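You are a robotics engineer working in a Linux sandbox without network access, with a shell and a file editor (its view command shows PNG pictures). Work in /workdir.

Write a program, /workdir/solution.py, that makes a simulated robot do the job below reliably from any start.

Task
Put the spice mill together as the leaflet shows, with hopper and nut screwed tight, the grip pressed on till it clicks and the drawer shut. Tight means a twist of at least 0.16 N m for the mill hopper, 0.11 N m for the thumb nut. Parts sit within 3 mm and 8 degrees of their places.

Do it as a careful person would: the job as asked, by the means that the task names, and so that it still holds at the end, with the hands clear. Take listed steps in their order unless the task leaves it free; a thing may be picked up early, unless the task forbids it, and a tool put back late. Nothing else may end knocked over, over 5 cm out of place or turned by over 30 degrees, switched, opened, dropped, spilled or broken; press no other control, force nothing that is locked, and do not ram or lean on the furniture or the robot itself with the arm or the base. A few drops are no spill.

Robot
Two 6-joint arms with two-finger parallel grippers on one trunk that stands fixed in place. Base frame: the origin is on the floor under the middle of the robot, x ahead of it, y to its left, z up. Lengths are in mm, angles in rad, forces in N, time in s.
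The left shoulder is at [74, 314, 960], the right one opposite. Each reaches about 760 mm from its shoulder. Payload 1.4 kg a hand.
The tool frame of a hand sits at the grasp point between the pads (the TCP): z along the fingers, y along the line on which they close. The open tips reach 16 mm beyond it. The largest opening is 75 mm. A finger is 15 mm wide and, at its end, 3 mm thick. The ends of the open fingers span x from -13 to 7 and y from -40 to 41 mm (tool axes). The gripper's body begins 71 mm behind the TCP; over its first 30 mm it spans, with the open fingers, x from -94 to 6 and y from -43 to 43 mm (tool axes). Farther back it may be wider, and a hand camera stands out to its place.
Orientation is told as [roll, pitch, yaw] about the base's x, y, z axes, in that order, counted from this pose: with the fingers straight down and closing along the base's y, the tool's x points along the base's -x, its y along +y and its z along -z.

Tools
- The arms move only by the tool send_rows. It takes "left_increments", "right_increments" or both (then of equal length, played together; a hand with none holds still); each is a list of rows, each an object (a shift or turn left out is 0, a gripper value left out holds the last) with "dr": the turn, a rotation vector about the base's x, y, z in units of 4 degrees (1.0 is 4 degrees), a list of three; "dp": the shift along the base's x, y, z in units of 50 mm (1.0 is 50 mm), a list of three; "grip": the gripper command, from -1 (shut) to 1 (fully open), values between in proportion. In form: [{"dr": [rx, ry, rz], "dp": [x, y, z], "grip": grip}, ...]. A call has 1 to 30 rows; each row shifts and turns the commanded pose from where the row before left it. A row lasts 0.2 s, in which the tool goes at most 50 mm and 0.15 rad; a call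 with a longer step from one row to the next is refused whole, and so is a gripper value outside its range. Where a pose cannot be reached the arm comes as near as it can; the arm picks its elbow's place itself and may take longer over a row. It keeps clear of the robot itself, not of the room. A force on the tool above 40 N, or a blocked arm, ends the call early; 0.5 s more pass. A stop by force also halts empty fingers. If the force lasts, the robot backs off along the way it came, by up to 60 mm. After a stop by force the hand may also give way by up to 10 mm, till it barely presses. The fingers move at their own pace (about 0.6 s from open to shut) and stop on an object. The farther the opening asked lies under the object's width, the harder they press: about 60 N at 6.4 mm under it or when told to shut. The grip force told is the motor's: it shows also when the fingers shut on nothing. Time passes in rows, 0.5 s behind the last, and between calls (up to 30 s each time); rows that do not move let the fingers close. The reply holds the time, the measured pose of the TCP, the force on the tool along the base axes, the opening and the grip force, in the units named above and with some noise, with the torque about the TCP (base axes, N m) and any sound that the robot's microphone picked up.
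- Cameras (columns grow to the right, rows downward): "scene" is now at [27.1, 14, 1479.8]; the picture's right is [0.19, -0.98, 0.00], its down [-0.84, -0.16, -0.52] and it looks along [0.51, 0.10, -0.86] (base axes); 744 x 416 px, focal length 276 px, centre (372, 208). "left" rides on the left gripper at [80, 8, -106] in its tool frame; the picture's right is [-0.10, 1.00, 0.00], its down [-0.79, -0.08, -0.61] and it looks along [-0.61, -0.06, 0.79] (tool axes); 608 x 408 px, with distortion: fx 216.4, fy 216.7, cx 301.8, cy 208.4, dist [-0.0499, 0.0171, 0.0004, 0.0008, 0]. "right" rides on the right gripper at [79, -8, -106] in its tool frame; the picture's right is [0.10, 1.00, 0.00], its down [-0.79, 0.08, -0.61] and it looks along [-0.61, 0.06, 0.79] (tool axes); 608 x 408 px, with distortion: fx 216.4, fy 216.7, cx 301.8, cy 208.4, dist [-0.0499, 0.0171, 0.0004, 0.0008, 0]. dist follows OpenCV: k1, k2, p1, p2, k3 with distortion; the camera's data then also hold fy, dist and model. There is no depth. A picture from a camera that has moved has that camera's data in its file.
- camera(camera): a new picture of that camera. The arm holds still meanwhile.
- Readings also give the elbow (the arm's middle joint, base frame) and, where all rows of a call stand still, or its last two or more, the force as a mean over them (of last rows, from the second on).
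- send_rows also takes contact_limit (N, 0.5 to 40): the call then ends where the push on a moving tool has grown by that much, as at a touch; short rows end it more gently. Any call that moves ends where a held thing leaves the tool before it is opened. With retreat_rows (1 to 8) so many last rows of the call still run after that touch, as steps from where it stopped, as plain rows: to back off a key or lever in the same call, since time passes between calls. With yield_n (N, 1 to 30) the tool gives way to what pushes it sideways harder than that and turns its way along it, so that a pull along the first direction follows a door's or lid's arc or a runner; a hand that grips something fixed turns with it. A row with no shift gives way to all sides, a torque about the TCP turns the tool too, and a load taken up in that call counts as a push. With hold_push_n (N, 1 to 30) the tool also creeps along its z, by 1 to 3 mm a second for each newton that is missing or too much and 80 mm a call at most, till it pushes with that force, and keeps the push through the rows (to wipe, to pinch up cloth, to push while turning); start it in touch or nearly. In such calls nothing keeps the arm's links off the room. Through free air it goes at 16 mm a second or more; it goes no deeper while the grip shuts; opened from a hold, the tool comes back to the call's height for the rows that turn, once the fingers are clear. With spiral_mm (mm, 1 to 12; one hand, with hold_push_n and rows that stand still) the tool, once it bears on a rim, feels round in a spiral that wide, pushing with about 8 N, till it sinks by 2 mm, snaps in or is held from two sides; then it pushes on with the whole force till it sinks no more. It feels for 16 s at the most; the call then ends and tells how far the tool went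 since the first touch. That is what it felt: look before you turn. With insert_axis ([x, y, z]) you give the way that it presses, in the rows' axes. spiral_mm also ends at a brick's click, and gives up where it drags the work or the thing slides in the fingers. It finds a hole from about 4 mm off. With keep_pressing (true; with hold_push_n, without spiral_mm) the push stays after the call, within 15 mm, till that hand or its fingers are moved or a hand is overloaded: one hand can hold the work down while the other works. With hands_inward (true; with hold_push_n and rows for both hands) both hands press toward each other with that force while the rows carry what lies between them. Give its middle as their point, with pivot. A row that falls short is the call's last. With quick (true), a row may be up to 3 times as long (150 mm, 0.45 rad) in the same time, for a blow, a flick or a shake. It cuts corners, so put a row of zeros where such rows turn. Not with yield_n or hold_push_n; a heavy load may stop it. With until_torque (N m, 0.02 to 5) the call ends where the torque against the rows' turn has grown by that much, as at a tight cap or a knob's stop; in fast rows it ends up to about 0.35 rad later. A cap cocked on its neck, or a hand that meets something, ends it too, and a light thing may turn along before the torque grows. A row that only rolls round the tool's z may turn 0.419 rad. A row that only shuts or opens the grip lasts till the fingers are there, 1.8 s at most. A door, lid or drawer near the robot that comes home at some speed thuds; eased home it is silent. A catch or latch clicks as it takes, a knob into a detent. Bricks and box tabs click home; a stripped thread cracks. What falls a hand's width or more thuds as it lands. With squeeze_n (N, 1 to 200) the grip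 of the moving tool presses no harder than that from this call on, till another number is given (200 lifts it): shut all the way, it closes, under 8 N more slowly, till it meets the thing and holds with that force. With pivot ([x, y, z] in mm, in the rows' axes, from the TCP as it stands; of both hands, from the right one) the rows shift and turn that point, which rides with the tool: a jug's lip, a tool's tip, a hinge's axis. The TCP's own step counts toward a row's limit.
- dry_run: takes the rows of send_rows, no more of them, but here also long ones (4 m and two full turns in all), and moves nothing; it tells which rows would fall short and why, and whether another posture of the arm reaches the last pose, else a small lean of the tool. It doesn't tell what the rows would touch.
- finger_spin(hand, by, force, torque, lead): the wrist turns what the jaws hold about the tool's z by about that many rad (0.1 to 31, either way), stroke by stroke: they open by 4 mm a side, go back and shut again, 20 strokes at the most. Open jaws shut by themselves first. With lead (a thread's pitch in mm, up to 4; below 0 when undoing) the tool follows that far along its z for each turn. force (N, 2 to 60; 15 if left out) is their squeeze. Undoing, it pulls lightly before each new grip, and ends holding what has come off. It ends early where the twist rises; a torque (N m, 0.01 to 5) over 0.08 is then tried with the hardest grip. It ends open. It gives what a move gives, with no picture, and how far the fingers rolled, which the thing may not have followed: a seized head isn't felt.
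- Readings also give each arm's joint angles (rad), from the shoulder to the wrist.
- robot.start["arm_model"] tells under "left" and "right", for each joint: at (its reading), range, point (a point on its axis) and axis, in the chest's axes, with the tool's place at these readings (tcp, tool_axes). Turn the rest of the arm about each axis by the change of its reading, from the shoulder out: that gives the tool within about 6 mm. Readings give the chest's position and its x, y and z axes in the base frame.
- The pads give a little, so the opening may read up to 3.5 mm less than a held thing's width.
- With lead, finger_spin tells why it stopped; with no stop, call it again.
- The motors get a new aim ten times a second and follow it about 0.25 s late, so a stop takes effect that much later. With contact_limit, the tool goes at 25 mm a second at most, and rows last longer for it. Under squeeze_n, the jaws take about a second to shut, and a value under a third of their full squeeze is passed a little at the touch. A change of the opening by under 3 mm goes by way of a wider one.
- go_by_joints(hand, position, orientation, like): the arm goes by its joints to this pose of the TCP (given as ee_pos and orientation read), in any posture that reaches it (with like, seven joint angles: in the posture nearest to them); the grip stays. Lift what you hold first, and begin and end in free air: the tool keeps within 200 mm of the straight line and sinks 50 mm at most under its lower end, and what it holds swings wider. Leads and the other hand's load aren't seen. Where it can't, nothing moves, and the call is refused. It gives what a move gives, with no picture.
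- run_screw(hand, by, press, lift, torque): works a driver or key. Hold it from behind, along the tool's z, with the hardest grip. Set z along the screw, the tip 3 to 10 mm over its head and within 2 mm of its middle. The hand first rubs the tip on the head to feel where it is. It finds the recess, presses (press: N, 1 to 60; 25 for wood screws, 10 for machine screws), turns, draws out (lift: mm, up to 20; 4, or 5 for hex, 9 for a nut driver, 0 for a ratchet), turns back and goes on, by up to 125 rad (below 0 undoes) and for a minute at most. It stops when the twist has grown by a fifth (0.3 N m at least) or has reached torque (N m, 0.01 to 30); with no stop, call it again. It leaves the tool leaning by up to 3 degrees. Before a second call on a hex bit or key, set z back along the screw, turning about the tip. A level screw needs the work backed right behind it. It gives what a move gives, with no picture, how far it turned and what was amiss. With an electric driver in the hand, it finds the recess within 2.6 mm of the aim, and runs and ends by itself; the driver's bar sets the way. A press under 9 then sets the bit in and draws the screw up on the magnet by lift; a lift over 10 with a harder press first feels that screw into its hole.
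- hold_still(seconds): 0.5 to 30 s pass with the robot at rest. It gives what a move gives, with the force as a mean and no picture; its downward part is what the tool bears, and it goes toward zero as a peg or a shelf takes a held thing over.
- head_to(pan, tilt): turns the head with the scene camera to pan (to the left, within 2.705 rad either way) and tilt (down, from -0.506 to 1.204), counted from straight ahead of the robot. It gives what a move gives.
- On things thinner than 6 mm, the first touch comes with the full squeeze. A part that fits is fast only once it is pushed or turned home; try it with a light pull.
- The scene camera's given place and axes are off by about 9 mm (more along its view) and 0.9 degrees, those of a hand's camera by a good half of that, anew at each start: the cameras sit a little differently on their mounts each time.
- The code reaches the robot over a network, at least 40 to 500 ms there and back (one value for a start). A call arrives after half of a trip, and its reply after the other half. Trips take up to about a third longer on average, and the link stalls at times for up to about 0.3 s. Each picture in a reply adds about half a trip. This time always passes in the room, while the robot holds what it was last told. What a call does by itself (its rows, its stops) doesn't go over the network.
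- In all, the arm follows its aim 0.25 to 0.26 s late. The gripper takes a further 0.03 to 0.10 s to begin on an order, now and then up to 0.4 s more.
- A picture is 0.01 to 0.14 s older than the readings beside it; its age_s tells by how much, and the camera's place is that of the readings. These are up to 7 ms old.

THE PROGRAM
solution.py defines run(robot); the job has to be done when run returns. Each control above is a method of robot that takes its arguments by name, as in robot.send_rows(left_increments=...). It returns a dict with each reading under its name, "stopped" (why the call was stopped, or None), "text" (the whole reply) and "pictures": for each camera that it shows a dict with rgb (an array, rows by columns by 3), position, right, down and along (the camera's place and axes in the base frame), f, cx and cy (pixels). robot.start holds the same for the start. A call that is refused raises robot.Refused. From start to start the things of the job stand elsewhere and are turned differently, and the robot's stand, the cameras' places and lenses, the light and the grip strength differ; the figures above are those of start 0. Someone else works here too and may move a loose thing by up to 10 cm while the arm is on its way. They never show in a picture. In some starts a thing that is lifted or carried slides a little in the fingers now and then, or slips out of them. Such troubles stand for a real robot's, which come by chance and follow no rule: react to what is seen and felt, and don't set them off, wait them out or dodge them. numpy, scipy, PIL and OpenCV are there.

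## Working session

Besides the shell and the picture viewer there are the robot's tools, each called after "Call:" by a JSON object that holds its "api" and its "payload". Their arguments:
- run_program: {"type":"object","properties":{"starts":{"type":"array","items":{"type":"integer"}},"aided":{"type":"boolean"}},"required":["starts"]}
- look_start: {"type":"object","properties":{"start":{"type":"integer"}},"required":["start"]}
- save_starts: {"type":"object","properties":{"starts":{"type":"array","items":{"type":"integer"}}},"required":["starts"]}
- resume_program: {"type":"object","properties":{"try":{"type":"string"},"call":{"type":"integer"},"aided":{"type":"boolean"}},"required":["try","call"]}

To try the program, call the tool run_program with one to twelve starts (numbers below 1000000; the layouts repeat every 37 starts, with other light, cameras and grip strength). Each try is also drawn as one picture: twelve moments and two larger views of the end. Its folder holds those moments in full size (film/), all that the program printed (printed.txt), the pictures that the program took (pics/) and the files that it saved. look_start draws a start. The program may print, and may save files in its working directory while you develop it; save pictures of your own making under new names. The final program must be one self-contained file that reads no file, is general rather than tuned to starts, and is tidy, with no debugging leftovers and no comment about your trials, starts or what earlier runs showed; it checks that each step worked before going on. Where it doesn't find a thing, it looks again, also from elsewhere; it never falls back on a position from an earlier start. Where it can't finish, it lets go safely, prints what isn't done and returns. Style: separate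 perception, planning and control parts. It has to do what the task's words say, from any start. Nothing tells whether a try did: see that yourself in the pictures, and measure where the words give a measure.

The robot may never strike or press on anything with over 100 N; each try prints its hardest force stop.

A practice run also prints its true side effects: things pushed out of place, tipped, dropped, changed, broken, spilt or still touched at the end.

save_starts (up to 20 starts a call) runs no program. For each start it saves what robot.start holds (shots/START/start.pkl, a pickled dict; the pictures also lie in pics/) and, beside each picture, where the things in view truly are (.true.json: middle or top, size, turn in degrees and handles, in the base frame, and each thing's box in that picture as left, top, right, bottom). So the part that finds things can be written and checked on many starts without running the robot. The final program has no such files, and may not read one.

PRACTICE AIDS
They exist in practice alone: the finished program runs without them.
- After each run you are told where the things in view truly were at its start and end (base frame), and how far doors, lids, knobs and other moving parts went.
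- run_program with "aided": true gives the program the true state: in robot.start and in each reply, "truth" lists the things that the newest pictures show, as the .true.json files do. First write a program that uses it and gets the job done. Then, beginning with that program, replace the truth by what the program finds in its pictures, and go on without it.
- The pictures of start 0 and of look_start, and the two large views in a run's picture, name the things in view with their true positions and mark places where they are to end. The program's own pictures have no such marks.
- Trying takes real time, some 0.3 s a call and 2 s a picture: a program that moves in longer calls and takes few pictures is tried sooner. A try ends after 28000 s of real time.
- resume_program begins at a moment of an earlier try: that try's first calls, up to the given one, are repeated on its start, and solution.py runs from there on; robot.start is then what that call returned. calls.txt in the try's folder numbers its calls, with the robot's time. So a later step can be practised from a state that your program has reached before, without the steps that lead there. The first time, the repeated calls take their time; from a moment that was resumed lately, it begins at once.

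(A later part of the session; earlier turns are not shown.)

```bash
cd /workdir/dev && cat cl.py; python3 cl.py 033_start153 right 418 490; python3 cl.py 033_start153 left 418 432
```

```text
"""cl.py run arm c0 c1 : calls"""
from lib import *
import pickle,sys
np.set_printoptions(precision=1,suppress=True,linewidth=200)
def calls(run):
    o=[]
    with open(f'/workdir/runs/{run}/calls.pkl','rb') as f:
        while True:
            try: o.append(pickle.load(f))
            except EOFError: return o
if __name__=='__main__':
    run,h,a,b=sys.argv[1:5];k=Kinematics(np.array([60.,300*SIDES[h],960]),np.eye(4))
    for c in calls(run):
        if int(a)<=c['c']<=int(b):
            d=c[h];s=step_between(d['cmd'],d['pose'],d['cmd'][:3,3])
            print(c['c'],'%.0f'%c['t'],d['pose'][:3,3],'q',np.degrees(k.inverse(d['pose'])).round().astype(int),'off',s[:3],np.degrees(s[3:]),'F',d['F'],'Mz',d['M'][2],'gap',d['gap'],(d['part'] or '')[:4])
418 958 [498.8  -6.4 915.7] q [18 47 74 35 73 70] off [-12.2   2.4  -1.9] [-0.   3.5  0.7] F [-0.9, -1.8, 0.3] Mz 0.01 gap 23.2 
419 959 [498.3  -6.5 915.7] q [18 47 74 36 73 70] off [-12.7   2.3  -1.9] [-0.1  3.6  0.8] F [-1.9, -0.6, 0.5] Mz 0.0 gap 23.2 
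420 960 [498.3  -6.5 915.6] q [18 47 74 35 73 70] off [-12.7   2.3  -2. ] [-0.   3.7  0.8] F [-1.3, -1.5, 0.7] Mz 0.01 gap 23.2 
421 961 [498.2  -6.6 915.5] q [18 47 74 36 73 70] off [-12.8   2.2  -2.1] [-0.   3.7  0.8] F [-1.0, -1.4, -1.2] Mz 0.02 gap 23.2 
422 962 [497.7  -6.2 915.1] q [18 47 73 36 73 70] off [-13.3   2.6  -2.5] [-0.   4.   0.8] F [-2.4, -0.2, 0.0] Mz -0.04 gap 23.2 
423 964 [497.3  -5.8 915.3] q [18 47 74 35 73 70] off [-13.7   3.   -2.3] [0.  4.1 0.8] F [0.5, 0.5, -0.2] Mz 0.0 gap 22.9 
424 965 [497.4  -5.9 915.3] q [18 47 73 36 73 70] off [-13.6   2.9  -2.3] [-0.   4.   0.9] F [-0.6, -1.1, 0.4] Mz 0.0 gap 22.9 
425 967 [497.4  -5.9 915.3] q [18 47 74 36 73 70] off [-13.6   2.9  -2.3] [0.1 4.1 0.8] F [0.6, 0.2, 0.4] Mz -0.02 gap 22.9 
426 968 [497.7  -5.9 915.4] q [18 47 74 36 73 71] off [-13.3   2.9  -2.2] [0.1 3.8 0.9] F [0.0, -1.2, 1.3] Mz -0.02 gap 38.8 
427 970 [484.6  -3.6 972.2] q [18 44 66 50 74 70] off [-11.4   1.6  -8.5] [-0.2  4.1  0.7] F [-0.7, -0.3, -0.1] Mz 0.0 gap 38.8 
428 975 [484.6  -3.5 972.3] q [18 44 66 50 74 70] off [-11.4   1.7  -8.4] [-0.2  4.   0.7] F [-0.3, -0.6, 0.0] Mz 0.02 gap 38.8 
429 979 [ 213.6 -502.3 1005.3] q [-47   1  98  80   3  50] off [-9.8  2.2 -2.6] [ 1.7 -1.1 -3.2] F [0.8, -1.8, 0.5] Mz 0.02 gap 38.8 
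431 983 [ 214.  -502.3 1005.2] q [-47   1  97  80   3  50] off [-9.4  2.2 -2.7] [ 1.8 -1.1 -3.1] F [-0.4, -0.1, 0.6] Mz 0.02 gap 38.8 
432 987 [ 213.9 -502.2 1005.2] q [-47   1  97  80   3  50] off [-9.5  2.3 -2.7] [ 1.8 -1.1 -3.1] F [1.0, 0.4, 0.0] Mz 0.04 gap 38.8 
434 989 [ 213.9 -502.2 1005.1] q [-47   1  97  80   3  50] off [-9.5  2.3 -2.8] [ 1.8 -1.1 -3.1] F [-0.2, -0.2, -0.4] Mz 0.0 gap 38.8 
435 990 [ 213.8 -502.2 1005.1] q [-47   1  98  80   3  50] off [-9.6  2.3 -2.8] [ 1.8 -1.1 -3.1] F [0.9, -0.8, 0.2] Mz 0.0 gap 38.8 
436 992 [ 213.8 -502.1 1005.1] q [-47   1  98  80   3  50] off [-9.6  2.4 -2.8] [ 1.8 -1.1 -3.1] F [0.7, 0.1, 0.3] Mz -0.01 gap 38.8 
437 993 [ 213.8 -502.1 1005.1] q [-47   1  98  80   3  50] off [-9.6  2.4 -2.8] [ 1.8 -1.1 -3.1] F [0.8, -0.1, 0.1] Mz 0.01 gap 38.8 
438 995 [ 213.6 -502.3 1005.1] q [-47   1  98  80   3  50] off [-9.8  2.2 -2.8] [ 1.7 -0.9 -2.9] F [0.9, -0.5, 0.5] Mz -0.03 gap 43.7 
439 1000 [508.7 -46.3 927.1] q [13 51 62 60 75 88] off [-11.8   2.1   0.9] [-0.1  3.3  1. ] F [3.5, -0.2, 1.3] Mz 0.0 gap 43.7 
441 1003 [508.6 -46.9 926.4] q [13 51 62 59 75 87] off [-11.9   1.5   0.2] [-0.2  3.7  0.8] F [-1.4, -0.6, 0.0] Mz 0.01 gap 35.6 
442 1004 [484.2 -24.4 923. ] q [ 17  32 101  -2  64  43] off [-12.2   2.5  -5.2] [0.9 4.  1. ] F [1.9, 0.1, 0.3] Mz 0.0 gap 35.6 
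443 1005 [486.7 -27.1 923.4] q [ 17  32 101  -1  64  45] off [-16.    2.9  -4.4] [1.  4.5 0.9] F [-1.0, 0.2, -0.3] Mz 0.01 gap 35.6 
444 1006 [490.7 -26.9 928.2] q [ 17  32 100   0  64  45] off [-14.    3.2  -1. ] [1.  3.8 0.9] F [-0.2, 0.3, -0.1] Mz 0.0 gap 35.6 
445 1008 [491.5  -6.3 922.6] q [19 33 99 -4 62 41] off [-14.2   0.5  -0.1] [0.8 3.8 0.8] F [-3.3, 0.4, 0.2] Mz 0.0 gap 35.6 
446 1009 [494.   -7.7 921.4] q [19 34 99 -5 62 42] off [-13.7   1.1   0.2] [0.9 3.6 0.8] F [0.3, -0.7, -0.1] Mz 0.02 gap 35.6 
447 1010 [491.7  -6.8 920.6] q [19 34 99 -4 63 42] off [-16.    2.   -0.6] [1.  4.2 1.3] F [-1.7, -1.0, -0.6] Mz 0.0 gap 22.9 
448 1012 [488.4  -4.6 921.1] q [20 34 99 -4 63 42] off [-19.3   4.2  -0.1] [1.2 4.5 1.9] F [-0.2, 0.5, -0.6] Mz -0.03 gap 22.9 
449 1013 [487.7  -4.3 920.9] q [20 34 99 -4 63 42] off [-20.    4.5  -0.3] [1.2 4.7 2.1] F [-1.5, 0.1, 0.8] Mz -0.03 gap 22.9 
450 1014 [484.8  -2.7 920.8] q [20 34 99 -4 64 42] off [-22.9   6.1  -0.4] [1.5 5.2 2.8] F [-4.6, -0.6, 0.3] Mz -0.04 gap 22.9 
451 1015 [481.7  -1.2 921.3] q [20 34 99 -3 64 42] off [-26.    7.6   0.1] [1.6 5.6 3.3] F [-4.0, 1.6, -0.3] Mz -0.04 gap 23.2 
452 1016 [481.6  -1.2 921.4] q [20 34 99 -3 64 42] off [-26.1   7.6   0.2] [1.6 5.6 3.3] F [-2.1, -0.1, -0.4] Mz 0.06 gap 22.9 
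453 1017 [481.6  -1.2 921.4] q [20 34 99 -3 64 42] off [-26.1   7.6   0.2] [1.6 5.6 3.3] F [-1.7, 0.7, -0.6] Mz 0.02 gap 22.9 
454 1018 [479.2   0.4 921.6] q [20 34 99 -3 65 42] off [-28.5   9.2   0.4] [1.8 6.  3.8] F [-2.4, -0.1, 1.0] Mz 0.01 gap 23.2 
455 1020 [476.3   1.3 921.6] q [20 34 99 -3 65 41] off [-31.4  10.1   0.4] [2.1 6.6 4.4] F [-3.3, 1.5, -0.1] Mz 0.02 gap 23.2 
456 1021 [476.3   1.3 921.6] q [20 34 99 -3 65 41] off [-31.4  10.1   0.4] [2.1 6.6 4.3] F [-1.9, 0.0, 1.1] Mz 0.0 gap 23.2 
457 1022 [476.3   1.3 921.6] q [20 34 99 -3 65 41] off [-31.4  10.1   0.4] [2.1 6.6 4.3] F [-2.7, 0.4, 0.4] Mz 0.05 gap 23.2 
458 1024 [482.5  -3.8 919.5] q [20 34 99 -3 64 41] off [-25.2   5.   -1.7] [1.2 6.2 2.6] F [-0.4, 0.2, 0.3] Mz 0.06 gap 22.9 
459 1026 [483.4  -4.1 919.4] q [20 34 99 -3 64 41] off [-24.3   4.7  -1.8] [1.1 6.1 2.5] F [-0.3, 0.0, -0.3] Mz 0.0 gap 22.9 
460 1028 [483.5  -4.2 919.4] q [20 34 99 -3 64 41] off [-24.2   4.6  -1.8] [1.1 6.1 2.4] F [-0.4, -0.9, 0.9] Mz 0.04 gap 22.9 
461 1029 [481.6  -2.7 919.7] q [20 34 99 -3 64 41] off [-26.1   6.1  -1.5] [1.3 6.2 2.9] F [-1.6, -0.9, 0.5] Mz 0.02 gap 22.9 
462 1030 [481.1  -2.3 919.9] q [20 34 99 -3 64 41] off [-26.6   6.5  -1.3] [1.4 6.3 3.1] F [-2.2, 0.0, 0.4] Mz -0.01 gap 22.9 
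463 1031 [481.1  -2.4 919.9] q [20 34 99 -3 64 41] off [-26.6   6.4  -1.3] [1.4 6.3 3.1] F [-1.1, -0.4, 0.5] Mz -0.01 gap 22.9 
464 1032 [481.2  -2.4 919.9] q [20 34 99 -3 64 41] off [-26.5   6.4  -1.3] [1.4 6.3 3.1] F [-2.2, -0.2, 0.1] Mz 0.03 gap 22.9 
465 1033 [480.6  -1.9 920.2] q [20 34 99 -3 64 41] off [-27.1   6.9  -1. ] [1.5 6.3 3.2] F [-2.0, 0.0, 0.3] Mz 0.0 gap 22.9 
466 1034 [480.5  -1.8 920.2] q [20 34 99 -3 64 41] off [-27.2   7.   -1. ] [1.5 6.3 3.2] F [-2.7, 0.3, 1.5] Mz 0.03 gap 23.2 
467 1036 [480.4  -1.8 920.2] q [20 34 99 -3 64 41] off [-27.3   7.   -1. ] [1.6 6.3 3.2] F [-2.3, -0.7, -0.1] Mz 0.02 gap 23.2 
468 1037 [480.1  -1.5 920.3] q [20 34 99 -3 65 41] off [-27.6   7.3  -0.9] [1.6 6.3 3.3] F [-2.1, -0.2, -0.2] Mz 0.0 gap 22.9 
469 1038 [479.   -0.3 920.7] q [20 34 99 -3 65 41] off [-28.7   8.5  -0.5] [1.7 6.4 3.6] F [-1.7, 1.0, -0.2] Mz -0.01 gap 23.2 
470 1039 [476.3   1.5 921.2] q [20 34 99 -3 65 41] off [-31.4  10.3  -0. ] [2.  6.7 4.3] F [-3.1, 0.6, 0.9] Mz 0.01 gap 23.2 
471 1040 [476.3   1.5 921.2] q [20 34 99 -3 65 41] off [-31.4  10.3  -0. ] [2.  6.7 4.3] F [-3.2, 1.0, 0.7] Mz 0.04 gap 23.2 
472 1041 [476.3   1.5 921.2] q [20 34 99 -3 65 41] off [-31.4  10.3  -0. ] [2.  6.7 4.3] F [-4.0, 1.6, 0.4] Mz 0.03 gap 23.2 
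473 1042 [476.4   1.4 921.2] q [20 34 99 -3 65 41] off [-31.3  10.2  -0. ] [2.  6.7 4.3] F [-2.1, 0.5, 0.5] Mz 0.04 gap 22.9 
474 1044 [482.1  -0.6 919.4] q [20 34 99 -3 63 41] off [-25.6   8.2  -1.8] [1.1 5.8 2.7] F [-1.2, 0.7, 0.1] Mz -0.01 gap 36.3 
475 1045 [474.1 -43.4 931.6] q [15 30 99 10 68 50] off [-18.2   1.8  -6. ] [0.7 4.8 1.3] F [1.2, 0.2, 0.3] Mz -0.05 gap 36.0 
476 1047 [474.1 -43.2 931.4] q [15 30 99 10 68 50] off [-18.2   2.   -6.2] [0.7 4.9 1.2] F [0.1, 0.7, -0.3] Mz -0.01 gap 36.0 
478 1049 [474.2 -43.2 931.5] q [15 30 99 10 68 50] off [-18.1   2.   -6.1] [0.7 4.8 1.3] F [-0.1, 0.1, -1.4] Mz -0.02 gap 36.0 
479 1054 [474.3 -43.2 931.8] q [ 15  30 100   9  68  50] off [-18.    2.   -5.8] [0.8 4.8 1.1] F [0.0, -0.2, -0.1] Mz 0.0 gap 36.0 
480 1059 [ 206.  -502.1 1005.1] q [-49   1  98  81   4  51] off [-17.4   2.4  -2.8] [ 3.2 -0.8 -3.5] F [1.1, -1.4, 0.4] Mz -0.01 gap 36.0 
482 1062 [ 206.7 -502.4 1005.7] q [-49   1  98  81   4  51] off [-16.7   2.1  -2.2] [ 3.  -1.1 -3.4] F [-0.2, 0.3, -0.2] Mz -0.03 gap 49.9 
483 1066 [ 345.5 -192.6  834.4] q [ 18   0 144   3   6   5] off [-14.8   2.2   0.7] [ 4.3  0.7 -1.9] F [2.6, -0.4, -0.2] Mz 0.04 gap 49.9 
485 1069 [ 344.9 -191.9  834. ] q [ 19   0 144   3   6   5] off [-15.4   2.9   0.3] [ 4.3  0.8 -2. ] F [0.3, -0.2, -0.3] Mz -0.02 gap 45.9 
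486 1070 [ 354.8 -184.9  811.8] q [ 20   7 144  -4   4   6] off [-18.4   2.2  -1.5] [ 4.3  1.3 -1.7] F [0.1, -0.5, 0.4] Mz 0.0 gap 45.9 
487 1071 [ 352.4 -187.4  810.5] q [ 20   7 144  -3   4   6] off [-16.7   3.5  -0.8] [ 4.4  0.7 -1.7] F [0.7, 0.4, -1.3] Mz 0.03 gap 45.9 
488 1072 [ 351.8 -188.4  810.3] q [ 19   7 144  -3   4   6] off [-16.1   3.2  -0.4] [ 4.5  0.7 -1.7] F [-1.2, 0.5, -0.3] Mz -0.02 gap 45.9 
489 1074 [ 352.2 -187.2  790.8] q [ 20  11 146 -10   4   6] off [-17.1   1.9   0.4] [ 4.4  0.7 -1.9] F [0.9, 0.3, 0.6] Mz 0.02 gap 45.9 
490 1075 [ 351.7 -187.3  790.6] q [ 20  11 146  -9   4   6] off [-17.6   1.8   0.2] [ 4.3  0.8 -1.9] F [-0.4, -0.2, 0.7] Mz -0.01 gap 62.0 
418 958 [517.   68.9 932.5] q [-23  29  86  26 -17 -15] off [2.1 0.9 1.9] [-0.2 -0.4  1.7] F [0.3, 1.2, 1.8] Mz 0.16 gap 22.3 thum
419 959 [517.   69.9 932.4] q [-22  29  85  27 -20 -19] off [2.  1.6 1.3] [-0.1 -0.3  1.6] F [-2.1, 0.3, 0.5] Mz 0.12 gap 22.3 thum
420 960 [516.7  68.8 933.1] q [-21  30  83  30 -23 -23] off [1.6 0.2 1.5] [-0.1 -0.2  1.5] F [-0.6, 0.4, 0.6] Mz 0.12 gap 22.3 thum
421 961 [517.1  69.7 933.4] q [-20  31  81  32 -26 -26] off [1.9 0.8 1.2] [-0.1 -0.1  1.7] F [-2.2, 1.3, 0.1] Mz 0.14 gap 22.3 thum
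422 962 [518.2  71.1 934.1] q [-20  33  79  35 -29 -30] off [2.8 1.9 1.3] [-0.1  0.1  2. ] F [-3.4, 1.7, 0.5] Mz 0.37 gap 22.3 thum
423 964 [518.4  68.8 935.1] q [-20  33  78  36 -29 -30] off [-0.3  1.5 -2.4] [0.3 0.2 0.4] F [-0.6, 0.2, 0.1] Mz -0.03 gap 36.3 
424 965 [518.5  68.9 935.1] q [-20  33  78  36 -29 -30] off [0.1 0.1 0. ] [0. 0. 0.] F [-0.2, -0.2, 0.0] Mz 0.0 gap 52.4 
425 967 [518.3  67.7 994.3] q [-20  34  64  50 -29 -30] off [ 0.4  1.5 -2.9] [-0.1 -0.1 -0.2] F [-0.3, 0.7, -1.4] Mz -0.01 gap 52.4 
426 968 [518.2  67.6 994.5] q [-20  34  64  50 -29 -30] off [ 0.3  1.4 -2.7] [-0.1 -0.1 -0.2] F [-1.5, 0.0, -0.6] Mz -0.01 gap 52.4 
427 970 [518.2  67.5 994.5] q [-20  34  64  50 -29 -30] off [ 0.3  1.3 -2.7] [-0.1 -0.1 -0.2] F [-0.3, 0.3, -0.6] Mz 0.0 gap 52.4 
428 975 [ 228.3  487.1 1005. ] q [ 43   6  93  84  -3 -41] off [ 2.5 -1.8 -0.5] [-0.4 -0.4  0.2] F [0.3, -0.5, -0.9] Mz 0.02 gap 52.4 
429 979 [ 228.5  487.4 1005. ] q [ 43   6  93  84  -3 -41] off [ 2.7 -1.5 -0.5] [-0.3 -0.4  0.2] F [-0.2, 0.7, 0.1] Mz 0.04 gap 52.4 
431 983 [ 227.4  487.6 1004.6] q [ 43   5  94  84  -3 -42] off [ 1.6 -1.3 -0.9] [-0.3 -0.4 -0.1] F [0.5, -0.4, 0.6] Mz -0.02 gap 50.5 
432 987 [509.   71.6 973.9] q [-28  24  84  31   7  11] off [-3.2  1.3  1.6] [-0.1  0.3 -0.4] F [-3.2, 2.2, -0.2] Mz -0.08 gap 50.5 
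```

```bash
cd /workdir && grep -v '^[3]' runs/033_start148/log.txt | cut -c3-200 | tail -32; for s in 149 150 152 154 155 160 161 163 164 166; do echo == $s; grep -E "SETBACK|STOP stopped in row [0-9]+.*(force|blocked|held)|FELL|GONE|swung|END|REFIND|BOARD MOVED" runs/033_start$s/log.txt | cut -c3-200; done
```

```text
 906s c427 #62   touch [0. 0. 0.]: 17.7 F [-2.6, -2.7, 1.5]
 909s c430 #63 held 0.78 [0.1 0.4 1.4] [-0.   0.1  0. ]; wide 0.79 [0.1 0.4 1.4] [-0.1 -0.   2.3] |true err [-1.   1.   2.7] tilt 2 own tilt 1.2
 909s c430 #63 mill 0.73 [-1.9  0.1  2.8] [-0.15  0.07  0.26]
 909s c430 #63 crank seen 0.54 (0.78) turn -25.3 pin [ 63.7 -29.9 154.1] |true -25
 914s c433 #63   touch [0. 0. 0.]: 19.9 F [1.0, -0.2, 5.7]
 916s c436 #64 held 0.80 [-0.1 -0.8 -1.2] [-0.1 -0.2 -0. ]; wide 0.81 [-0.3 -0.9 -1.2] [ 0.3 -0.3 -2.2] |true err [-1.4  1.4  2.1] tilt 2 own tilt 2.0
 916s c436 #64 mill 0.76 [-1.6  0.2  2.1] [-0.14  0.    0.27]
 916s c436 #64 crank seen 0.54 (0.78) turn -24.4 pin [ 64.3 -28.8 153.6] |true -24
 922s c440 #64   touch [0.2 2.2 0. ]: 20.5 F [2.6, -1.0, 4.8]
 924s c443 #65 held 0.80 [-0.1 -1.   1.2] [-0.2  0.2 -0. ]; wide 0.81 [-0.5 -1.1  1.3] [ 0.1  0.1 -2.2] |true err [0.2 0.7 2.4] tilt 2 own tilt 1.2
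 924s c443 #65 mill 0.75 [-0.5 -0.4  2.2] [-0.13  0.01  0.21]
 924s c443 #65 crank seen 0.53 (0.77) turn -24.1 pin [ 64.4 -28.8 153.7] |true -24
 928s c446 #66 held 0.78 [ 0.   1.2 -0.8] [0.3 0.2 0. ]; wide 0.79 [ 0.3  1.3 -0.9] [ 0.1  0.3 -2.2] |true err [ 0.5 -0.1  2.3] tilt 1 own tilt 0.6
 928s c446 #66 mill 0.75 [-0.2 -1.9  1.8] [-0.13  0.03 -0.11]
 928s c446 #66 crank seen 0.54 (0.77) turn -23.9 pin [ 64.4 -28.5 153.8] |true -24
 935s c450 #66   touch [-0.2 -2.2  0. ]: 7.1 F [-3.8, -2.2, -1.1]
 936s c451 #66 STOP None heard snap
 936s c451 #66   down: 2.3 F [1.3, -1.0, 4.0]
 937s c453 #67 mill 0.77 [-0.9 -1.4  1.9] [-0.08 -0.   -0.08]
 937s c453 #67 crank seen 0.36 (0.59) turn -22.9 pin [ 64.8 -26.9 154.1] |true -23
 940s c454 #67 swung to -15.1
 940s c455 #68 mill 0.76 [-0.1 -1.9  1.4] [-0.02 -0.05 -0.08]
 940s c455 #68 crank seen 0.37 (0.58) turn -15.0 pin [ 67.9 -18.2 154.4] |true -15
 942s c456 #68 swung to -10.9
 942s c457 #69 mill 0.76 [-0.2 -2.1  1.4] [-0.01 -0.08 -0.14]
 942s c457 #69 crank seen 0.36 (0.57) turn -10.7 pin [ 69.1 -13.3 154.2] |true -11
 944s c458 #69 swung to -6.3
 947s c461 #70 mill 0.79 [-2.2  0.6  1.6] [ 0.05 -0.12  0.01]
 947s c461 #70 VERIFY grip 0.73 off [ 1.3 -0.2  1.4] tilt 1.4 |true foot 164.0 (seat 164.0) tilt 1
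 961s c466 #71 mill 0.74 [-0.7  0.2  1.6] [ 0.21  0.17 -0.08]
 961s c466 #71 INSPECT drawer 0.56 out 2.6
 969s c468 #71 END cpu 102 rss 293
== 149
 992s c447 #60 swung to -0.5
1021s c458 #63 END cpu 89 rss 270
== 150
 128s c54 #17 SETBACK the cover slipped out of the fingers
 985s c600 #75 swung to -0.5
1006s c610 #78 END cpu 99 rss 261
== 152
 207s c74 #21 SETBACK the left arm is held up
1160s c537 #76 swung to -11.6
1163s c539 #77 swung to -3.7
1192s c550 #80 END cpu 107 rss 346
== 154
 844s c434 #59 swung to -0.3
 861s c444 #62 END cpu 91 rss 269
== 155
 689s c329 #58 STOP stopped in row 2 (right hand): the force on the tool passed its limit at 40 N (the readings are from after the stop); the commanded pose is now the measured one heard None
 689s c329 #58 SETBACK the right arm stopped: stopped in row 2 (right hand): the force on the tool passed its limit at 40 N (the readings are from after the stop); the commanded pose is now the meas
 707s c340 #60 SETBACK the fingers met something on their way down
1100s c510 #73 swung to -0.2
1121s c521 #76 END cpu 110 rss 320
== 160
 240s c100 #24 STOP stopped in row 1 (left hand): the held thing left the tool; the commanded pose is now the measured one heard None
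 240s c100 #24 SETBACK the ring burr slipped out of the fingers
 951s c480 #67 swung to -1.9
 954s c482 #68 swung to -0.1
 973s c493 #71 END cpu 101 rss 306
== 161
 838s c447 #60 swung to -0.9
 857s c458 #63 END cpu 88 rss 262
== 163
 865s c464 #61 STOP stopped in row 1 (right hand): the held thing left the tool; the commanded pose is now the measured one heard None
 865s c464 #61 SETBACK the left arm stopped: stopped in row 1 (right hand): the held thing left the tool; the commanded pose is now the measured one
1022s c551 #70 swung to 0.7
1039s c561 #73 END cpu 94 rss 260
== 164
 921s c471 #72 END cpu 102 rss 260
== 166
 830s c419 #58 swung to -0.3
 848s c430 #61 END cpu 87 rss 327
```

```bash
cd /workdir && cat src/p4_planning.py
```

```text
# ======================================================================================
# Planning
# ======================================================================================

HOVER = 45.0
TURN_STEP = np.pi / 12
TURNS = np.arange(-12, 12) * TURN_STEP
EASY_PITCH = 0.55
REGRASP_COST = 3.0
NO_LOAD = np.zeros((0, 3))
CHANCE = np.random.default_rng(0)
# The robot's own stand: its plate, its mast, and the feet of the two arms.
STAND = Shape(box((-300, 176), (-480, 480), (0, 861), UNKNOWN),
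              box((-300, 50), (-60, 60), (843, 1600), UNKNOWN),
              *(box((-20, 130), (y - 65, y + 65), (843, 1010), UNKNOWN) for y in (-300, 300)))
DRAWER_LANE = Shape(box((-60, 60), (-200, -52), (-20, 80), UNKNOWN))
# The drawer goes in with one corner first.  The middle of its rear end against the opening:
# how far in, how far aside and how far up it is, and the drawer's turn.
DRAWER_WAY = np.array([(-14, 4, -1, 0.17), (-1, 4, -1, 0.17), (1, -6, -1, 0.17), (4, -5, -1, 0.08),
                       (6, -4, -1, 0), (12, -2, -1, 0), (24, 0, 0, 0), (36, 0, 0, 0), (50, 0, 0, 0)])


class World:
    """Where the things are: loose parts as fits, mounted ones as poses in the case's frame.
    `screwed` holds the angle by which each threaded part has been turned on."""

    def __init__(self):
        self.board = self.case = None
        self.loose, self.mounted, self.screwed = {}, {}, {}
        self.crank_turn = 0.0

    def things(self, *without, case=None):
        """Shapes and poses of all things but these; `case` moves the mill elsewhere."""
        case = self.case if case is None else case
        fixed = [] if self.board is None else [(LEAFLET, self.board),
                                               (BLOCK, self.board @ BLOCK_ON_BOARD)]
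        fixed += [] if case is None or CASE in without else [(CASE, case)]
        placed = {part: fit.frame for part, fit in self.loose.items()}
        placed.update({part: case @ seat for part, seat in self.mounted.items()})
        return fixed + [(part.shape, frame) for part, frame in placed.items() if part not in without]

    def knows(self, part):
        return part in self.loose or part in self.mounted

    def mill(self):
        """The case with the parts that are fast in it as one shape, and what it is made of."""
        parts = [part for part in (drawer, ring, hopper, cover, collar)
                 if part in self.mounted and norm(self.mounted[part][:3, 3] - part.seat[:3, 3]) < 1]
        return Shape(*CASE.solids, *(solid.placed(self.mounted[part]) for part in parts
                                     for solid in part.shape.solids)), [CASE] + parts

    def seat(self, part):
        return spun(self.crank_turn) @ part.seat if part in (crank, grip) else part.seat

    def droop(self, part):
        """How a part leans on its seat: the crank hangs down until the nut is tight."""
        return pose(rotation=about(1, CRANK_DROOP * (part is crank and nut not in self.mounted)))

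    def on_thread(self, part):
        """The pose in the case's frame to which a part has been screwed down."""
        left = max(0.0, 1 - self.screwed[part] / part.thread.angle)
        return shifted(part.seat, left * part.thread.length * Z)

    def in_lane(self, shape, frames):
        points = apply(inv(self.case) @ frames, shape.skin(15))
        return (DRAWER_LANE.distance(points.reshape(-1, 3), 1) < 0).reshape(points.shape[:-1]).any(-1)


class Space:
    """The room that an arm has among the things and the balls that cover the other arm.
    `whim` adds chance to the costs, so that a plan that has failed is not made again."""
    MARGIN = 22.0
    # The robot itself keeps the hand off its stand, and needs less room there than the balls take.
    STAND_RELIEF = 13.0

    def __init__(self, kin, board, things, other_arm, whim=0.0):
        self.kin, self.board, self.things, self.other_arm, self.whim = kin, board, things, other_arm, whim

    def clearances(self, q, gap, load=NO_LOAD):
        """For a stack of postures: how far arm and load are from the table, and from all else.
        Balls far from the fingertips count as larger, as their place is less sure."""
        centres, radii = self.kin.balls(q, gap)
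        tips = self.kin.forward(q)
        radii = radii + 0.035 * np.clip(norm(centres[0] - tips[0, :3, 3], axis=1) - 40, 0, 200)
        centres = np.concatenate([apply(tips, load), centres], 1)
        radii = np.r_[np.zeros(len(load)), radii]
        points, sizes = centres.reshape(-1, 3), np.tile(radii, len(q))

        def from_thing(shape, frame):
            gaps = shape.distance(apply(inv(frame), points), sizes + self.MARGIN) - sizes
            return gaps.reshape(len(q), -1)

        from_stand = from_thing(STAND, np.eye(4))[:, :-5]
        from_stand[:, -len(HAND_BALLS):] += self.STAND_RELIEF
        free = from_stand.min(1)
        for thing in self.things:
            free = np.minimum(free, from_thing(*thing).min(1))
        others, other_radii = self.other_arm
        near = norm(tips[:, None, :3, 3] - others, axis=2).min(1) < 380
        if near.any():
            gaps = cdist(centres[near].reshape(-1, 3), others) - other_radii - 8
            free[near] = np.minimum(free[near], (gaps.min(1).reshape(-1, len(radii)) - radii).min(1))
        floor = np.full(len(q), np.inf) if self.board is None else from_thing(FURNITURE, self.board).min(1)
        return floor, np.minimum(free, self.MARGIN)

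    def costs(self, frames, gap):
        """How awkward each tool pose is; infinite where it can't be taken."""
        q = self.kin.inverse(frames.reshape(-1, 4, 4))
        slack, costs = self.kin.slack(q), np.full(len(q), np.inf)
        reached = np.flatnonzero(slack > 0.04)
        for batch in np.array_split(reached, len(reached) // 400 + 1) if len(reached) else ():
            floor, free = self.clearances(q[batch], gap)
            awkward = 3 * np.exp(-abs(free) / 3) + 2 * np.exp(-slack[batch] / 0.1) + 0.1 * q[batch, 5] ** 2
            costs[batch] = np.where((floor > -0.5) & (free > 1), awkward, np.inf)
        costs += self.whim * (CHANCE.random() + CHANCE.random(len(costs)) / 2)
        return costs.reshape(frames.shape[:-2])

    def route(self, start, goal, gap, load=NO_LOAD):
        """Postures that lead to the goal by straight moves of the joints, or None."""
        ends = np.array([start, goal])
        at_ends = np.minimum(*self.clearances(ends, gap, load)) - 1.5
        shares = np.linspace(0, 1, 31)[1:, None]

        def legs(a, b):
            """Length of each leg and how much too close it comes to anything."""
            q = (a[:, None] + shares * (b - a)[:, None]).reshape(-1, 6)
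            free, away = np.minimum(*self.clearances(q, gap, load)), norm(q[:, None] - ends, axis=2)
            wanted, least = (np.minimum((at_ends + growth * away).min(1), most)
                             for growth, most in ((40, self.MARGIN - 1), (5, 9)))
            lack = np.where(free < least, np.inf, np.maximum(wanted - free, 0))
            return norm((a - b) * JOINT_LEVERS, axis=-1) + 50 * lack.reshape(-1, len(shares)).max(1)

        direct = norm((start - goal) * JOINT_LEVERS)
        routes = [(legs(ends[:1], ends[1:])[0], [goal])]
        if routes[0][0] > direct + 50:
            stops = self.stops_between(ends, gap, load)
            there, onward = legs(ends[:1], stops), legs(stops, ends[1:])
            routes.append(((there + onward).min() + 50, [stops[(there + onward).argmin()], goal]))
            if min(cost for cost, _ in routes) > direct + 300:
                firsts, lasts = (np.argsort(costs + 2 * (1050 - self.kin.forward(stops)[:, 2, 3]).clip(0))[:12]
                                 for costs in (there, onward))
                a, b = np.array(list(itertools.product(firsts, lasts))).T
                costs = there[a] + legs(stops[a], stops[b]) + onward[b] + 100
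                routes.append((costs.min(), [stops[a[costs.argmin()]], stops[b[costs.argmin()]], goal]))
        cost, postures = min(routes, key=lambda route: route[0])
        return postures if np.isfinite(cost) else None

    def stops_between(self, ends, gap, load):
        """Postures in free air to go by: above both ends, and strewn along the way."""
        above = shifted(self.kin.forward(ends), np.array([25, 50, 80, 120, 170])[:, None, None] * Z)
        chance = np.random.default_rng(0)
        strewn = ends[0] + chance.uniform(-0.2, 1.2, (600, 1)).clip(0, 1) * (ends[1] - ends[0])
        strewn += chance.random((600, 1)) * chance.normal((0, -0.4, 0, 0, 0, 0), (0.2, 0.4, 0.4, 0.4, 0.3, 0.3),
                                                          (600, 6))
        above, strewn = (q[self.kin.slack(q) > 0.04] for q in (self.kin.inverse(above).reshape(-1, 6), strewn))
        return np.vstack([above, strewn[np.minimum(*self.clearances(strewn, gap, load)) > 15][:90]])

    def free_turn(self, frame, centre, gap):
        """The lowest and highest angle by which the tool can revolve about an upright line.  The
        elbow stays bent, as a stretched arm is hard to place."""
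        angles, limits = np.radians(np.arange(4, 200, 4)), []
        least_bend = min(0.95, self.kin.inverse(frame)[2] - 0.35)
        for sign in (-1, 1):
            frames = revolved(frame, sign * angles, centre)
            free = np.isfinite(self.costs(frames, gap)) & (self.kin.inverse(frames)[:, 2] > least_bend)
            limits.append(sign * np.r_[0, angles][np.argmin(np.r_[free, False])])
        return limits


def viewpoints(space, point, ranges):
    """Tool poses from which the hand's camera sees a point, with range, bearing and elevation."""
    options = np.array(list(itertools.product(ranges, np.arange(-1.2, 1.3, 0.3), (0.6, 0.85, 1.1),
                                              (-0.3, 0, 0.3), (-0.2, 0, 0.2))))
    reach, bearing, elevation, aside, roll = options.T
    yaw = bearing + heading(point - space.kin.base)
    eyes = point + reach[:, None] * np.c_[-np.cos(yaw) * np.cos(elevation),
                                          -np.sin(yaw) * np.cos(elevation), np.sin(elevation)]
    frames = tool(eyes, yaw + aside, np.pi / 2 - elevation - 0.25, roll) @ pose(-space.kin.mount[:3, 3])
    easy = space.costs(frames, 75) < 0.9
    return frames[easy], options[easy]


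def lookout(space, point, reach, bearing):
    """The viewpoint nearest to this range and bearing, and how far off that it is."""
    frames, options = viewpoints(space, point, (reach, reach + 50, reach + 100))
    offness = norm((options - [reach, bearing, 1.0, 0, 0]) / [150, 1, 0.5, 0.6, 0.4], axis=1)
    for index in np.argsort(offness):
        eye = apply(frames[index], space.kin.mount[:3, 3])
        line = eye + np.linspace(0, 0.75, 30)[:, None] * (point - eye)
        if all(shape.distance(apply(inv(frame), line), 20).min() > 15
               for shape, frame in space.things if shape in (CASE, LEAFLET)):
            return offness[index], frames[index]
    return np.inf, None


def calibration_views(space, point, count):
    """Viewpoints that together tell most about the errors of the arm's joints."""
    frames, options = viewpoints(space, point, (230, 290, 350))
    q, slopes = space.kin.inverse(frames), []
    for nudge in np.diag(Kinematics.SPREAD[:7]):
        offsets = nudge[:6] + nudge[6] * np.sin(q[:, 1:2]) * np.eye(6)[1]
        motion = space.kin.forward(q + offsets) @ np.linalg.inv(frames)
        slopes.append(np.c_[apply(motion, point[None])[:, 0] - point,
                            Rotation.from_matrix(motion[:, :3, :3]).as_rotvec() / 0.005])
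    slopes += [np.tile(row, (len(q), 1)) for row in np.diag([10, 10, 0, 0, 0, 4])[[0, 1, 5]]]
    slopes = np.stack(slopes, -1)
    gains = slopes.swapaxes(1, 2) @ slopes
    chosen = [norm((options - [290, 0, 0.85, 0, 0]) / [200, 1, 1, 1, 1], axis=1).argmin()]
    while len(chosen) < count:
        chosen.append(np.linalg.slogdet(np.eye(10) + gains[chosen].sum(0) + gains)[1].argmax())
    return frames[chosen[:1] + sorted(chosen[1:], key=lambda index: q[index, 5])]


@dataclass(eq=False)
class Grasp:
    """The tool's pose in a part's frame, and how far the fingers open for it."""
    hold: Hold
    pitch: float
    gap: float
    frame: np.ndarray


@dataclass
class Move:
    """One arm takes a part from one pose to another; `mounts` if that is its way into the mill."""
    part: Part
    arm: str
    grasp: Grasp
    start: np.ndarray
    end: np.ndarray
    mounts: bool
    cost: float


def grasps_of(part, spare, holds=None):
    found = []
    for hold in holds or part.holds:
        gap = min(75.0, hold.width + 2 * spare)
        balls = hand_balls(gap)
        for spin, pitch in itertools.product(hold.spins, TURNS):
            frame = tool(hold.point, spin, pitch) @ pose(-hold.depth * Z)
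            if (part.shape.distance(apply(frame, balls[:, :3]), 60) > balls[:, 3] + 2).all():
                found.append(Grasp(hold, pitch, gap, frame))
    return found


def variants(part, frames):
    """All poses that are the same for this part, along a new last axis of the stack."""
    return frames[..., None, :, :] @ spun(TURNS if part.is_round else np.zeros(1))


def pick_costs(space, grasps, frames, lifts, slant):
    """For each grasp and each pose of a lying part: how awkward it is to take or leave it so."""
    costs = np.full((len(grasps),) + frames.shape[:-2], np.inf)
    for row, grasp in zip(costs, grasps):
        tools = frames @ grasp.frame
        pitch = np.arctan2(-tools[..., 2, 0], -tools[..., 2, 2])
        usable = (pitch > -0.75) & (pitch < 1.1) & (abs(tools[..., 2, 1]) < slant)
        for lift in lifts:
            cost = space.costs(shifted(tools[usable], lift * Z), grasp.gap)
            row[usable] = cost if lift == lifts[0] else np.maximum(row[usable], cost)
            usable &= np.isfinite(row)
        row += 0.7 * abs(pitch - EASY_PITCH) + 1.5 * abs(tools[..., 2, 1]) + grasp.hold.cost
    return costs


def run_lengths(free):
    """For each entry on a circle of turns: how many free ones lie in a row with it."""
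    rolled = [[np.roll(free, way * k, -1) for k in range(free.shape[-1])] for way in (-1, 1)]
    return np.maximum(np.cumprod(rolled, 1).sum((0, 1)) - 1, 0)


def drawer_way(case, side):
    depth, aside, up, turn = DRAWER_WAY.T
    rear = pose(np.c_[-side * aside, depth - 52, drawer.seat[2, 3] + up], about(2, side * turn))
    return case @ rear @ pose(-DRAWER.high[1] * Y)


def drawer_side(case, kin):
    """The drawer is first turned toward the line from the shoulder."""
    return np.sign(wrap(heading(case[:3, 3] - kin.base) - heading(case[:3, 1]), np.pi) + 1e-6)


def mount_costs(space, world, part, grasps):
    """For each grasp: how awkward it is to mount the part with it, and the part's pose for that."""
    if part is drawer:
        way = drawer_way(world.case, drawer_side(world.case, space.kin))
        ends, ways = way[:1], np.array([[shifted(way[0], HOVER * Z), way[0], way[4], way[6]]])
    else:
        seat = world.case @ world.seat(part)
        ends = seat @ spun(TURNS)
        ways = shifted(ends[:, None], np.array([0, part.entry / 2, part.entry + 30])[:, None] * Z)
    costs = np.array([space.costs(ways @ grasp.frame, grasp.gap).max(1) if abs(grasp.pitch) < 1.4
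                      else np.full(len(ways), np.inf) for grasp in grasps])
    if part.thread or part is crank:
        room = run_lengths(np.isfinite(costs))
        costs += np.where(room > 3, 16 / np.maximum(room, 1), np.inf)
    if part is crank:
        costs[:, TURNS != 0] = np.inf
    if part is grip:
        costs += 0.8 * abs(np.sin(TURNS))
    if part is drawer:
        costs += [[0.8 * np.isinf(space.costs(way[7:] @ grasp.frame, grasp.gap)).sum()] for grasp in grasps]
    costs += np.array([[1.2 * abs(grasp.pitch - EASY_PITCH) + 3 * (grasp.pitch > 1.1)
                        + grasp.hold.cost * (1 + grasp.hold.cost)] for grasp in grasps])
    return costs.min(1), ends[costs.argmin(1)]


def rest_poses(world, part, rolls, avoid=()):
    """Poses on free spots of the board in which a part can be put down."""
    spots = apply(world.board, np.mgrid[-135:140:45, -280:290:40, 0:1].reshape(3, -1).T)
    rotations = np.concatenate([about(2, np.zeros(1) if part.is_round and roll in (0, HEAD) else TURNS)
                                @ about(0, roll) for roll in rolls])
    shape = part.shape
    offsets = -(rotations @ shape.middle) * [1, 1, 0]
    offsets[:, 2] = -(rotations[:, 2] @ shape.corners.T).min(1)
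    frames = pose(spots[:, None] + offsets, rotations).reshape(-1, 4, 4)
    points = apply(frames, shape.skin(15))
    free = (abs(apply(inv(world.board), points)[..., :2]) < BOARD.high[:2] - 12).all((1, 2))
    for other, frame in world.things(part) + list(avoid):
        gaps = other.distance(apply(inv(frame), points[free].reshape(-1, 3)), 30)
        free[free] = gaps.reshape(-1, points.shape[1]).min(1) > 24
    if part is not drawer and drawer not in world.mounted:
        free &= ~world.in_lane(shape, frames)
    frames = frames[free]
    return frames[np.random.default_rng(0).permutation(len(frames))[:500]]


def canonical(part, frame):
    """A round part's pose, spun so that its x is level."""
    return frame @ spun(np.arctan2(-frame[2, 0], frame[2, 1])) if part.is_round else frame


def plan_move(spaces, world, part, lift, mount_spaces=None, avoid=(), spare=9.0):
    """The first move on the easiest way to mount a part, putting it down in between if need be.
    Without `mount_spaces` the part is only to be set aside, clear of `avoid`."""
    grasps = grasps_of(part, spare)
    starts = variants(part, canonical(part, world.loose[part].frame))
    picks = {arm: pick_costs(space, grasps, starts, (0, 15, lift), 0.75) for arm, space in spaces.items()}
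    goals = {arm: mount_costs(space, world, part, grasps) for arm, space in (mount_spaces or {}).items()}

    def best(onward, mounts):
        moves = []
        for arm, (costs, ends) in onward.items():
            totals = picks[arm].min(1) + costs
            index = totals.argmin()
            moves.append(Move(part, arm, grasps[index], starts[picks[arm][index].argmin()],
                              ends[index], mounts, totals[index]))
        return moves

    moves = best(goals, True)
    if min((move.cost for move in moves), default=np.inf) > REGRASP_COST + 2.5:
        rolls = [] if part is spindle else [0]
        tilt = angle_between(starts[0, :3, 2], Z)
        rolls += [part.rolls[0]] * int(tilt > 1) + [SIDE + 0.2] * int(tilt > 2.2)
        rests = variants(part, rest_poses(world, part, rolls, avoid)) if rolls else []
        if len(rests):
            moves += best(via_rests(spaces, grasps, rests, goals, starts[0]), False)
    move = min(moves, key=lambda move: move.cost, default=None)
    return move if move and np.isfinite(move.cost) else None


def via_rests(spaces, grasps, rests, goals, start):
    """For each arm and grasp: the cost of going on by way of a rest, and the part's pose there."""
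    tables = {arm: pick_costs(space, grasps, rests, (0, HOVER), 0.1) for arm, space in spaces.items()}
    least = {arm: table.min(2) for arm, table in tables.items()}
    toll = REGRASP_COST + norm(rests[:, 0, :3, 3] - start[:3, 3], axis=1) / 600
    to_go = {arm: goals[arm][0] if arm in goals else np.full(len(grasps), np.inf) for arm in spaces}
    onward = toll if goals else toll + np.abs(rests[:, 0, 2, 2] - 1)
    for _ in range(3 if goals else 0):
        onward = toll + np.min([(least[arm] + to_go[arm][:, None]).min(0) for arm in spaces], axis=0)
        to_go = {arm: np.minimum(to_go[arm], (least[arm] + onward).min(1)) for arm in spaces}
    found = {}
    for arm, table in tables.items():
        totals = (table + onward[:, None]).reshape(len(grasps), -1)
        found[arm] = totals.min(1), rests.reshape(-1, 4, 4)[totals.argmin(1)]
    return found


def knob_pushes():
    """Ways to set the shut fingers against the end of the drawer's knob."""
    hold, balls = Hold((0, -29, 22.6), 0, 6, cost=2.5), hand_balls(0)
    for spin, pitch in itertools.product(TURNS[::2], TURNS[12:17]):
        for frame in shifted(tool(hold.point, spin, pitch) @ pose(-hold.depth * Z), -np.arange(12)[:, None] * Y):
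            if (DRAWER.distance(apply(frame, balls[:, :3]), 60) > balls[:, 3]).all():
                yield Grasp(hold, pitch, 0, frame)
                break


def plan_shutting(spaces, case, out):
    """The arm and the grasp that best push the drawer in from this far out, and how far out that
    leaves it.  While it would droop, it is better held."""
    outs = np.linspace(out, 0, 9)
    frames = case @ shifted(drawer.seat, -outs[:, None] * Y)
    frames = np.concatenate([shifted(frames[:1], HOVER * Z), frames])
    grasps = grasps_of(drawer, 8, KNOB + drawer.holds[:1]) + list(knob_pushes())
    best = (np.inf, None, None, None)
    for (arm, space), grasp in itertools.product(spaces.items(), grasps):
        costs = np.maximum.accumulate(space.costs(frames @ grasp.frame, grasp.gap))[3:]
        costs += 0.7 * abs(grasp.pitch - EASY_PITCH) + grasp.hold.cost + 4 * (outs[2:] > 0) + outs[2:] / 10
        costs += 20 * (out > 55 and not grasp.gap)
        best = min(best, (costs.min(), arm, grasp, outs[2:][costs.argmin()]), key=lambda option: option[0])
    return best[1:]


def plan_steadying(spaces, crank_frame, turner=None):
    """Which arm turns the nut, and the tool pose with which the other one straddles the end of
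    the crank meanwhile.  Also gives the number of turn steps that this leaves to the first."""
    best = (0, None, None, None)
    seat = crank_frame @ inv(crank.seat) @ nut.seat @ spun(TURNS)
    turning = np.array([seat @ grasp.frame for grasp in grasps_of(nut, 6) if 0.5 < grasp.pitch < 1.1])
    for (name, space), (helper, helper_space) in itertools.permutations(spaces.items()):
        for turn, pitch in itertools.product(TURNS[9:16], (0.6, 0.9, 1.2)) if helper != turner else ():
            frame = crank_frame @ tool([CRANK_REACH, 0, 5], np.pi + turn, pitch) @ pose(-6 * Z)
            cost = helper_space.costs(np.array([frame, frame @ pose(-HOVER * Z)]), 36).max()
            if np.isfinite(cost):
                balls = helper_space.kin.balls(helper_space.kin.inverse(frame), 24)
                beside = Space(space.kin, space.board, space.things, balls)
                room = run_lengths(np.isfinite(beside.costs(turning, 36))).max()
                best = max(best, (room - cost - abs(turn), name, frame, beside), key=lambda option: option[0])
    return best


def plan_crank_turn(spaces, world):
    """The crank's direction: as on the leaflet, or the nearest in which the arms can work."""
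    ratings = {}
    for turn in sorted(TURNS[::2], key=abs):
        trial = copy.copy(world)
        trial.crank_turn = turn
        frame = world.case @ trial.seat(crank)
        mount = min(mount_costs(space, trial, crank, grasps_of(crank, 9))[0].min() for space in spaces.values())
        beside = {arm: Space(space.kin, space.board, space.things + [(CRANK, frame)], space.other_arm)
                  for arm, space in spaces.items()}
        ratings[turn] = min(plan_steadying(beside, frame)[0] - 7, 4 - mount) if mount < np.inf else -np.inf
        if ratings[turn] > 0:
            break
    return max(ratings, key=ratings.get)
```

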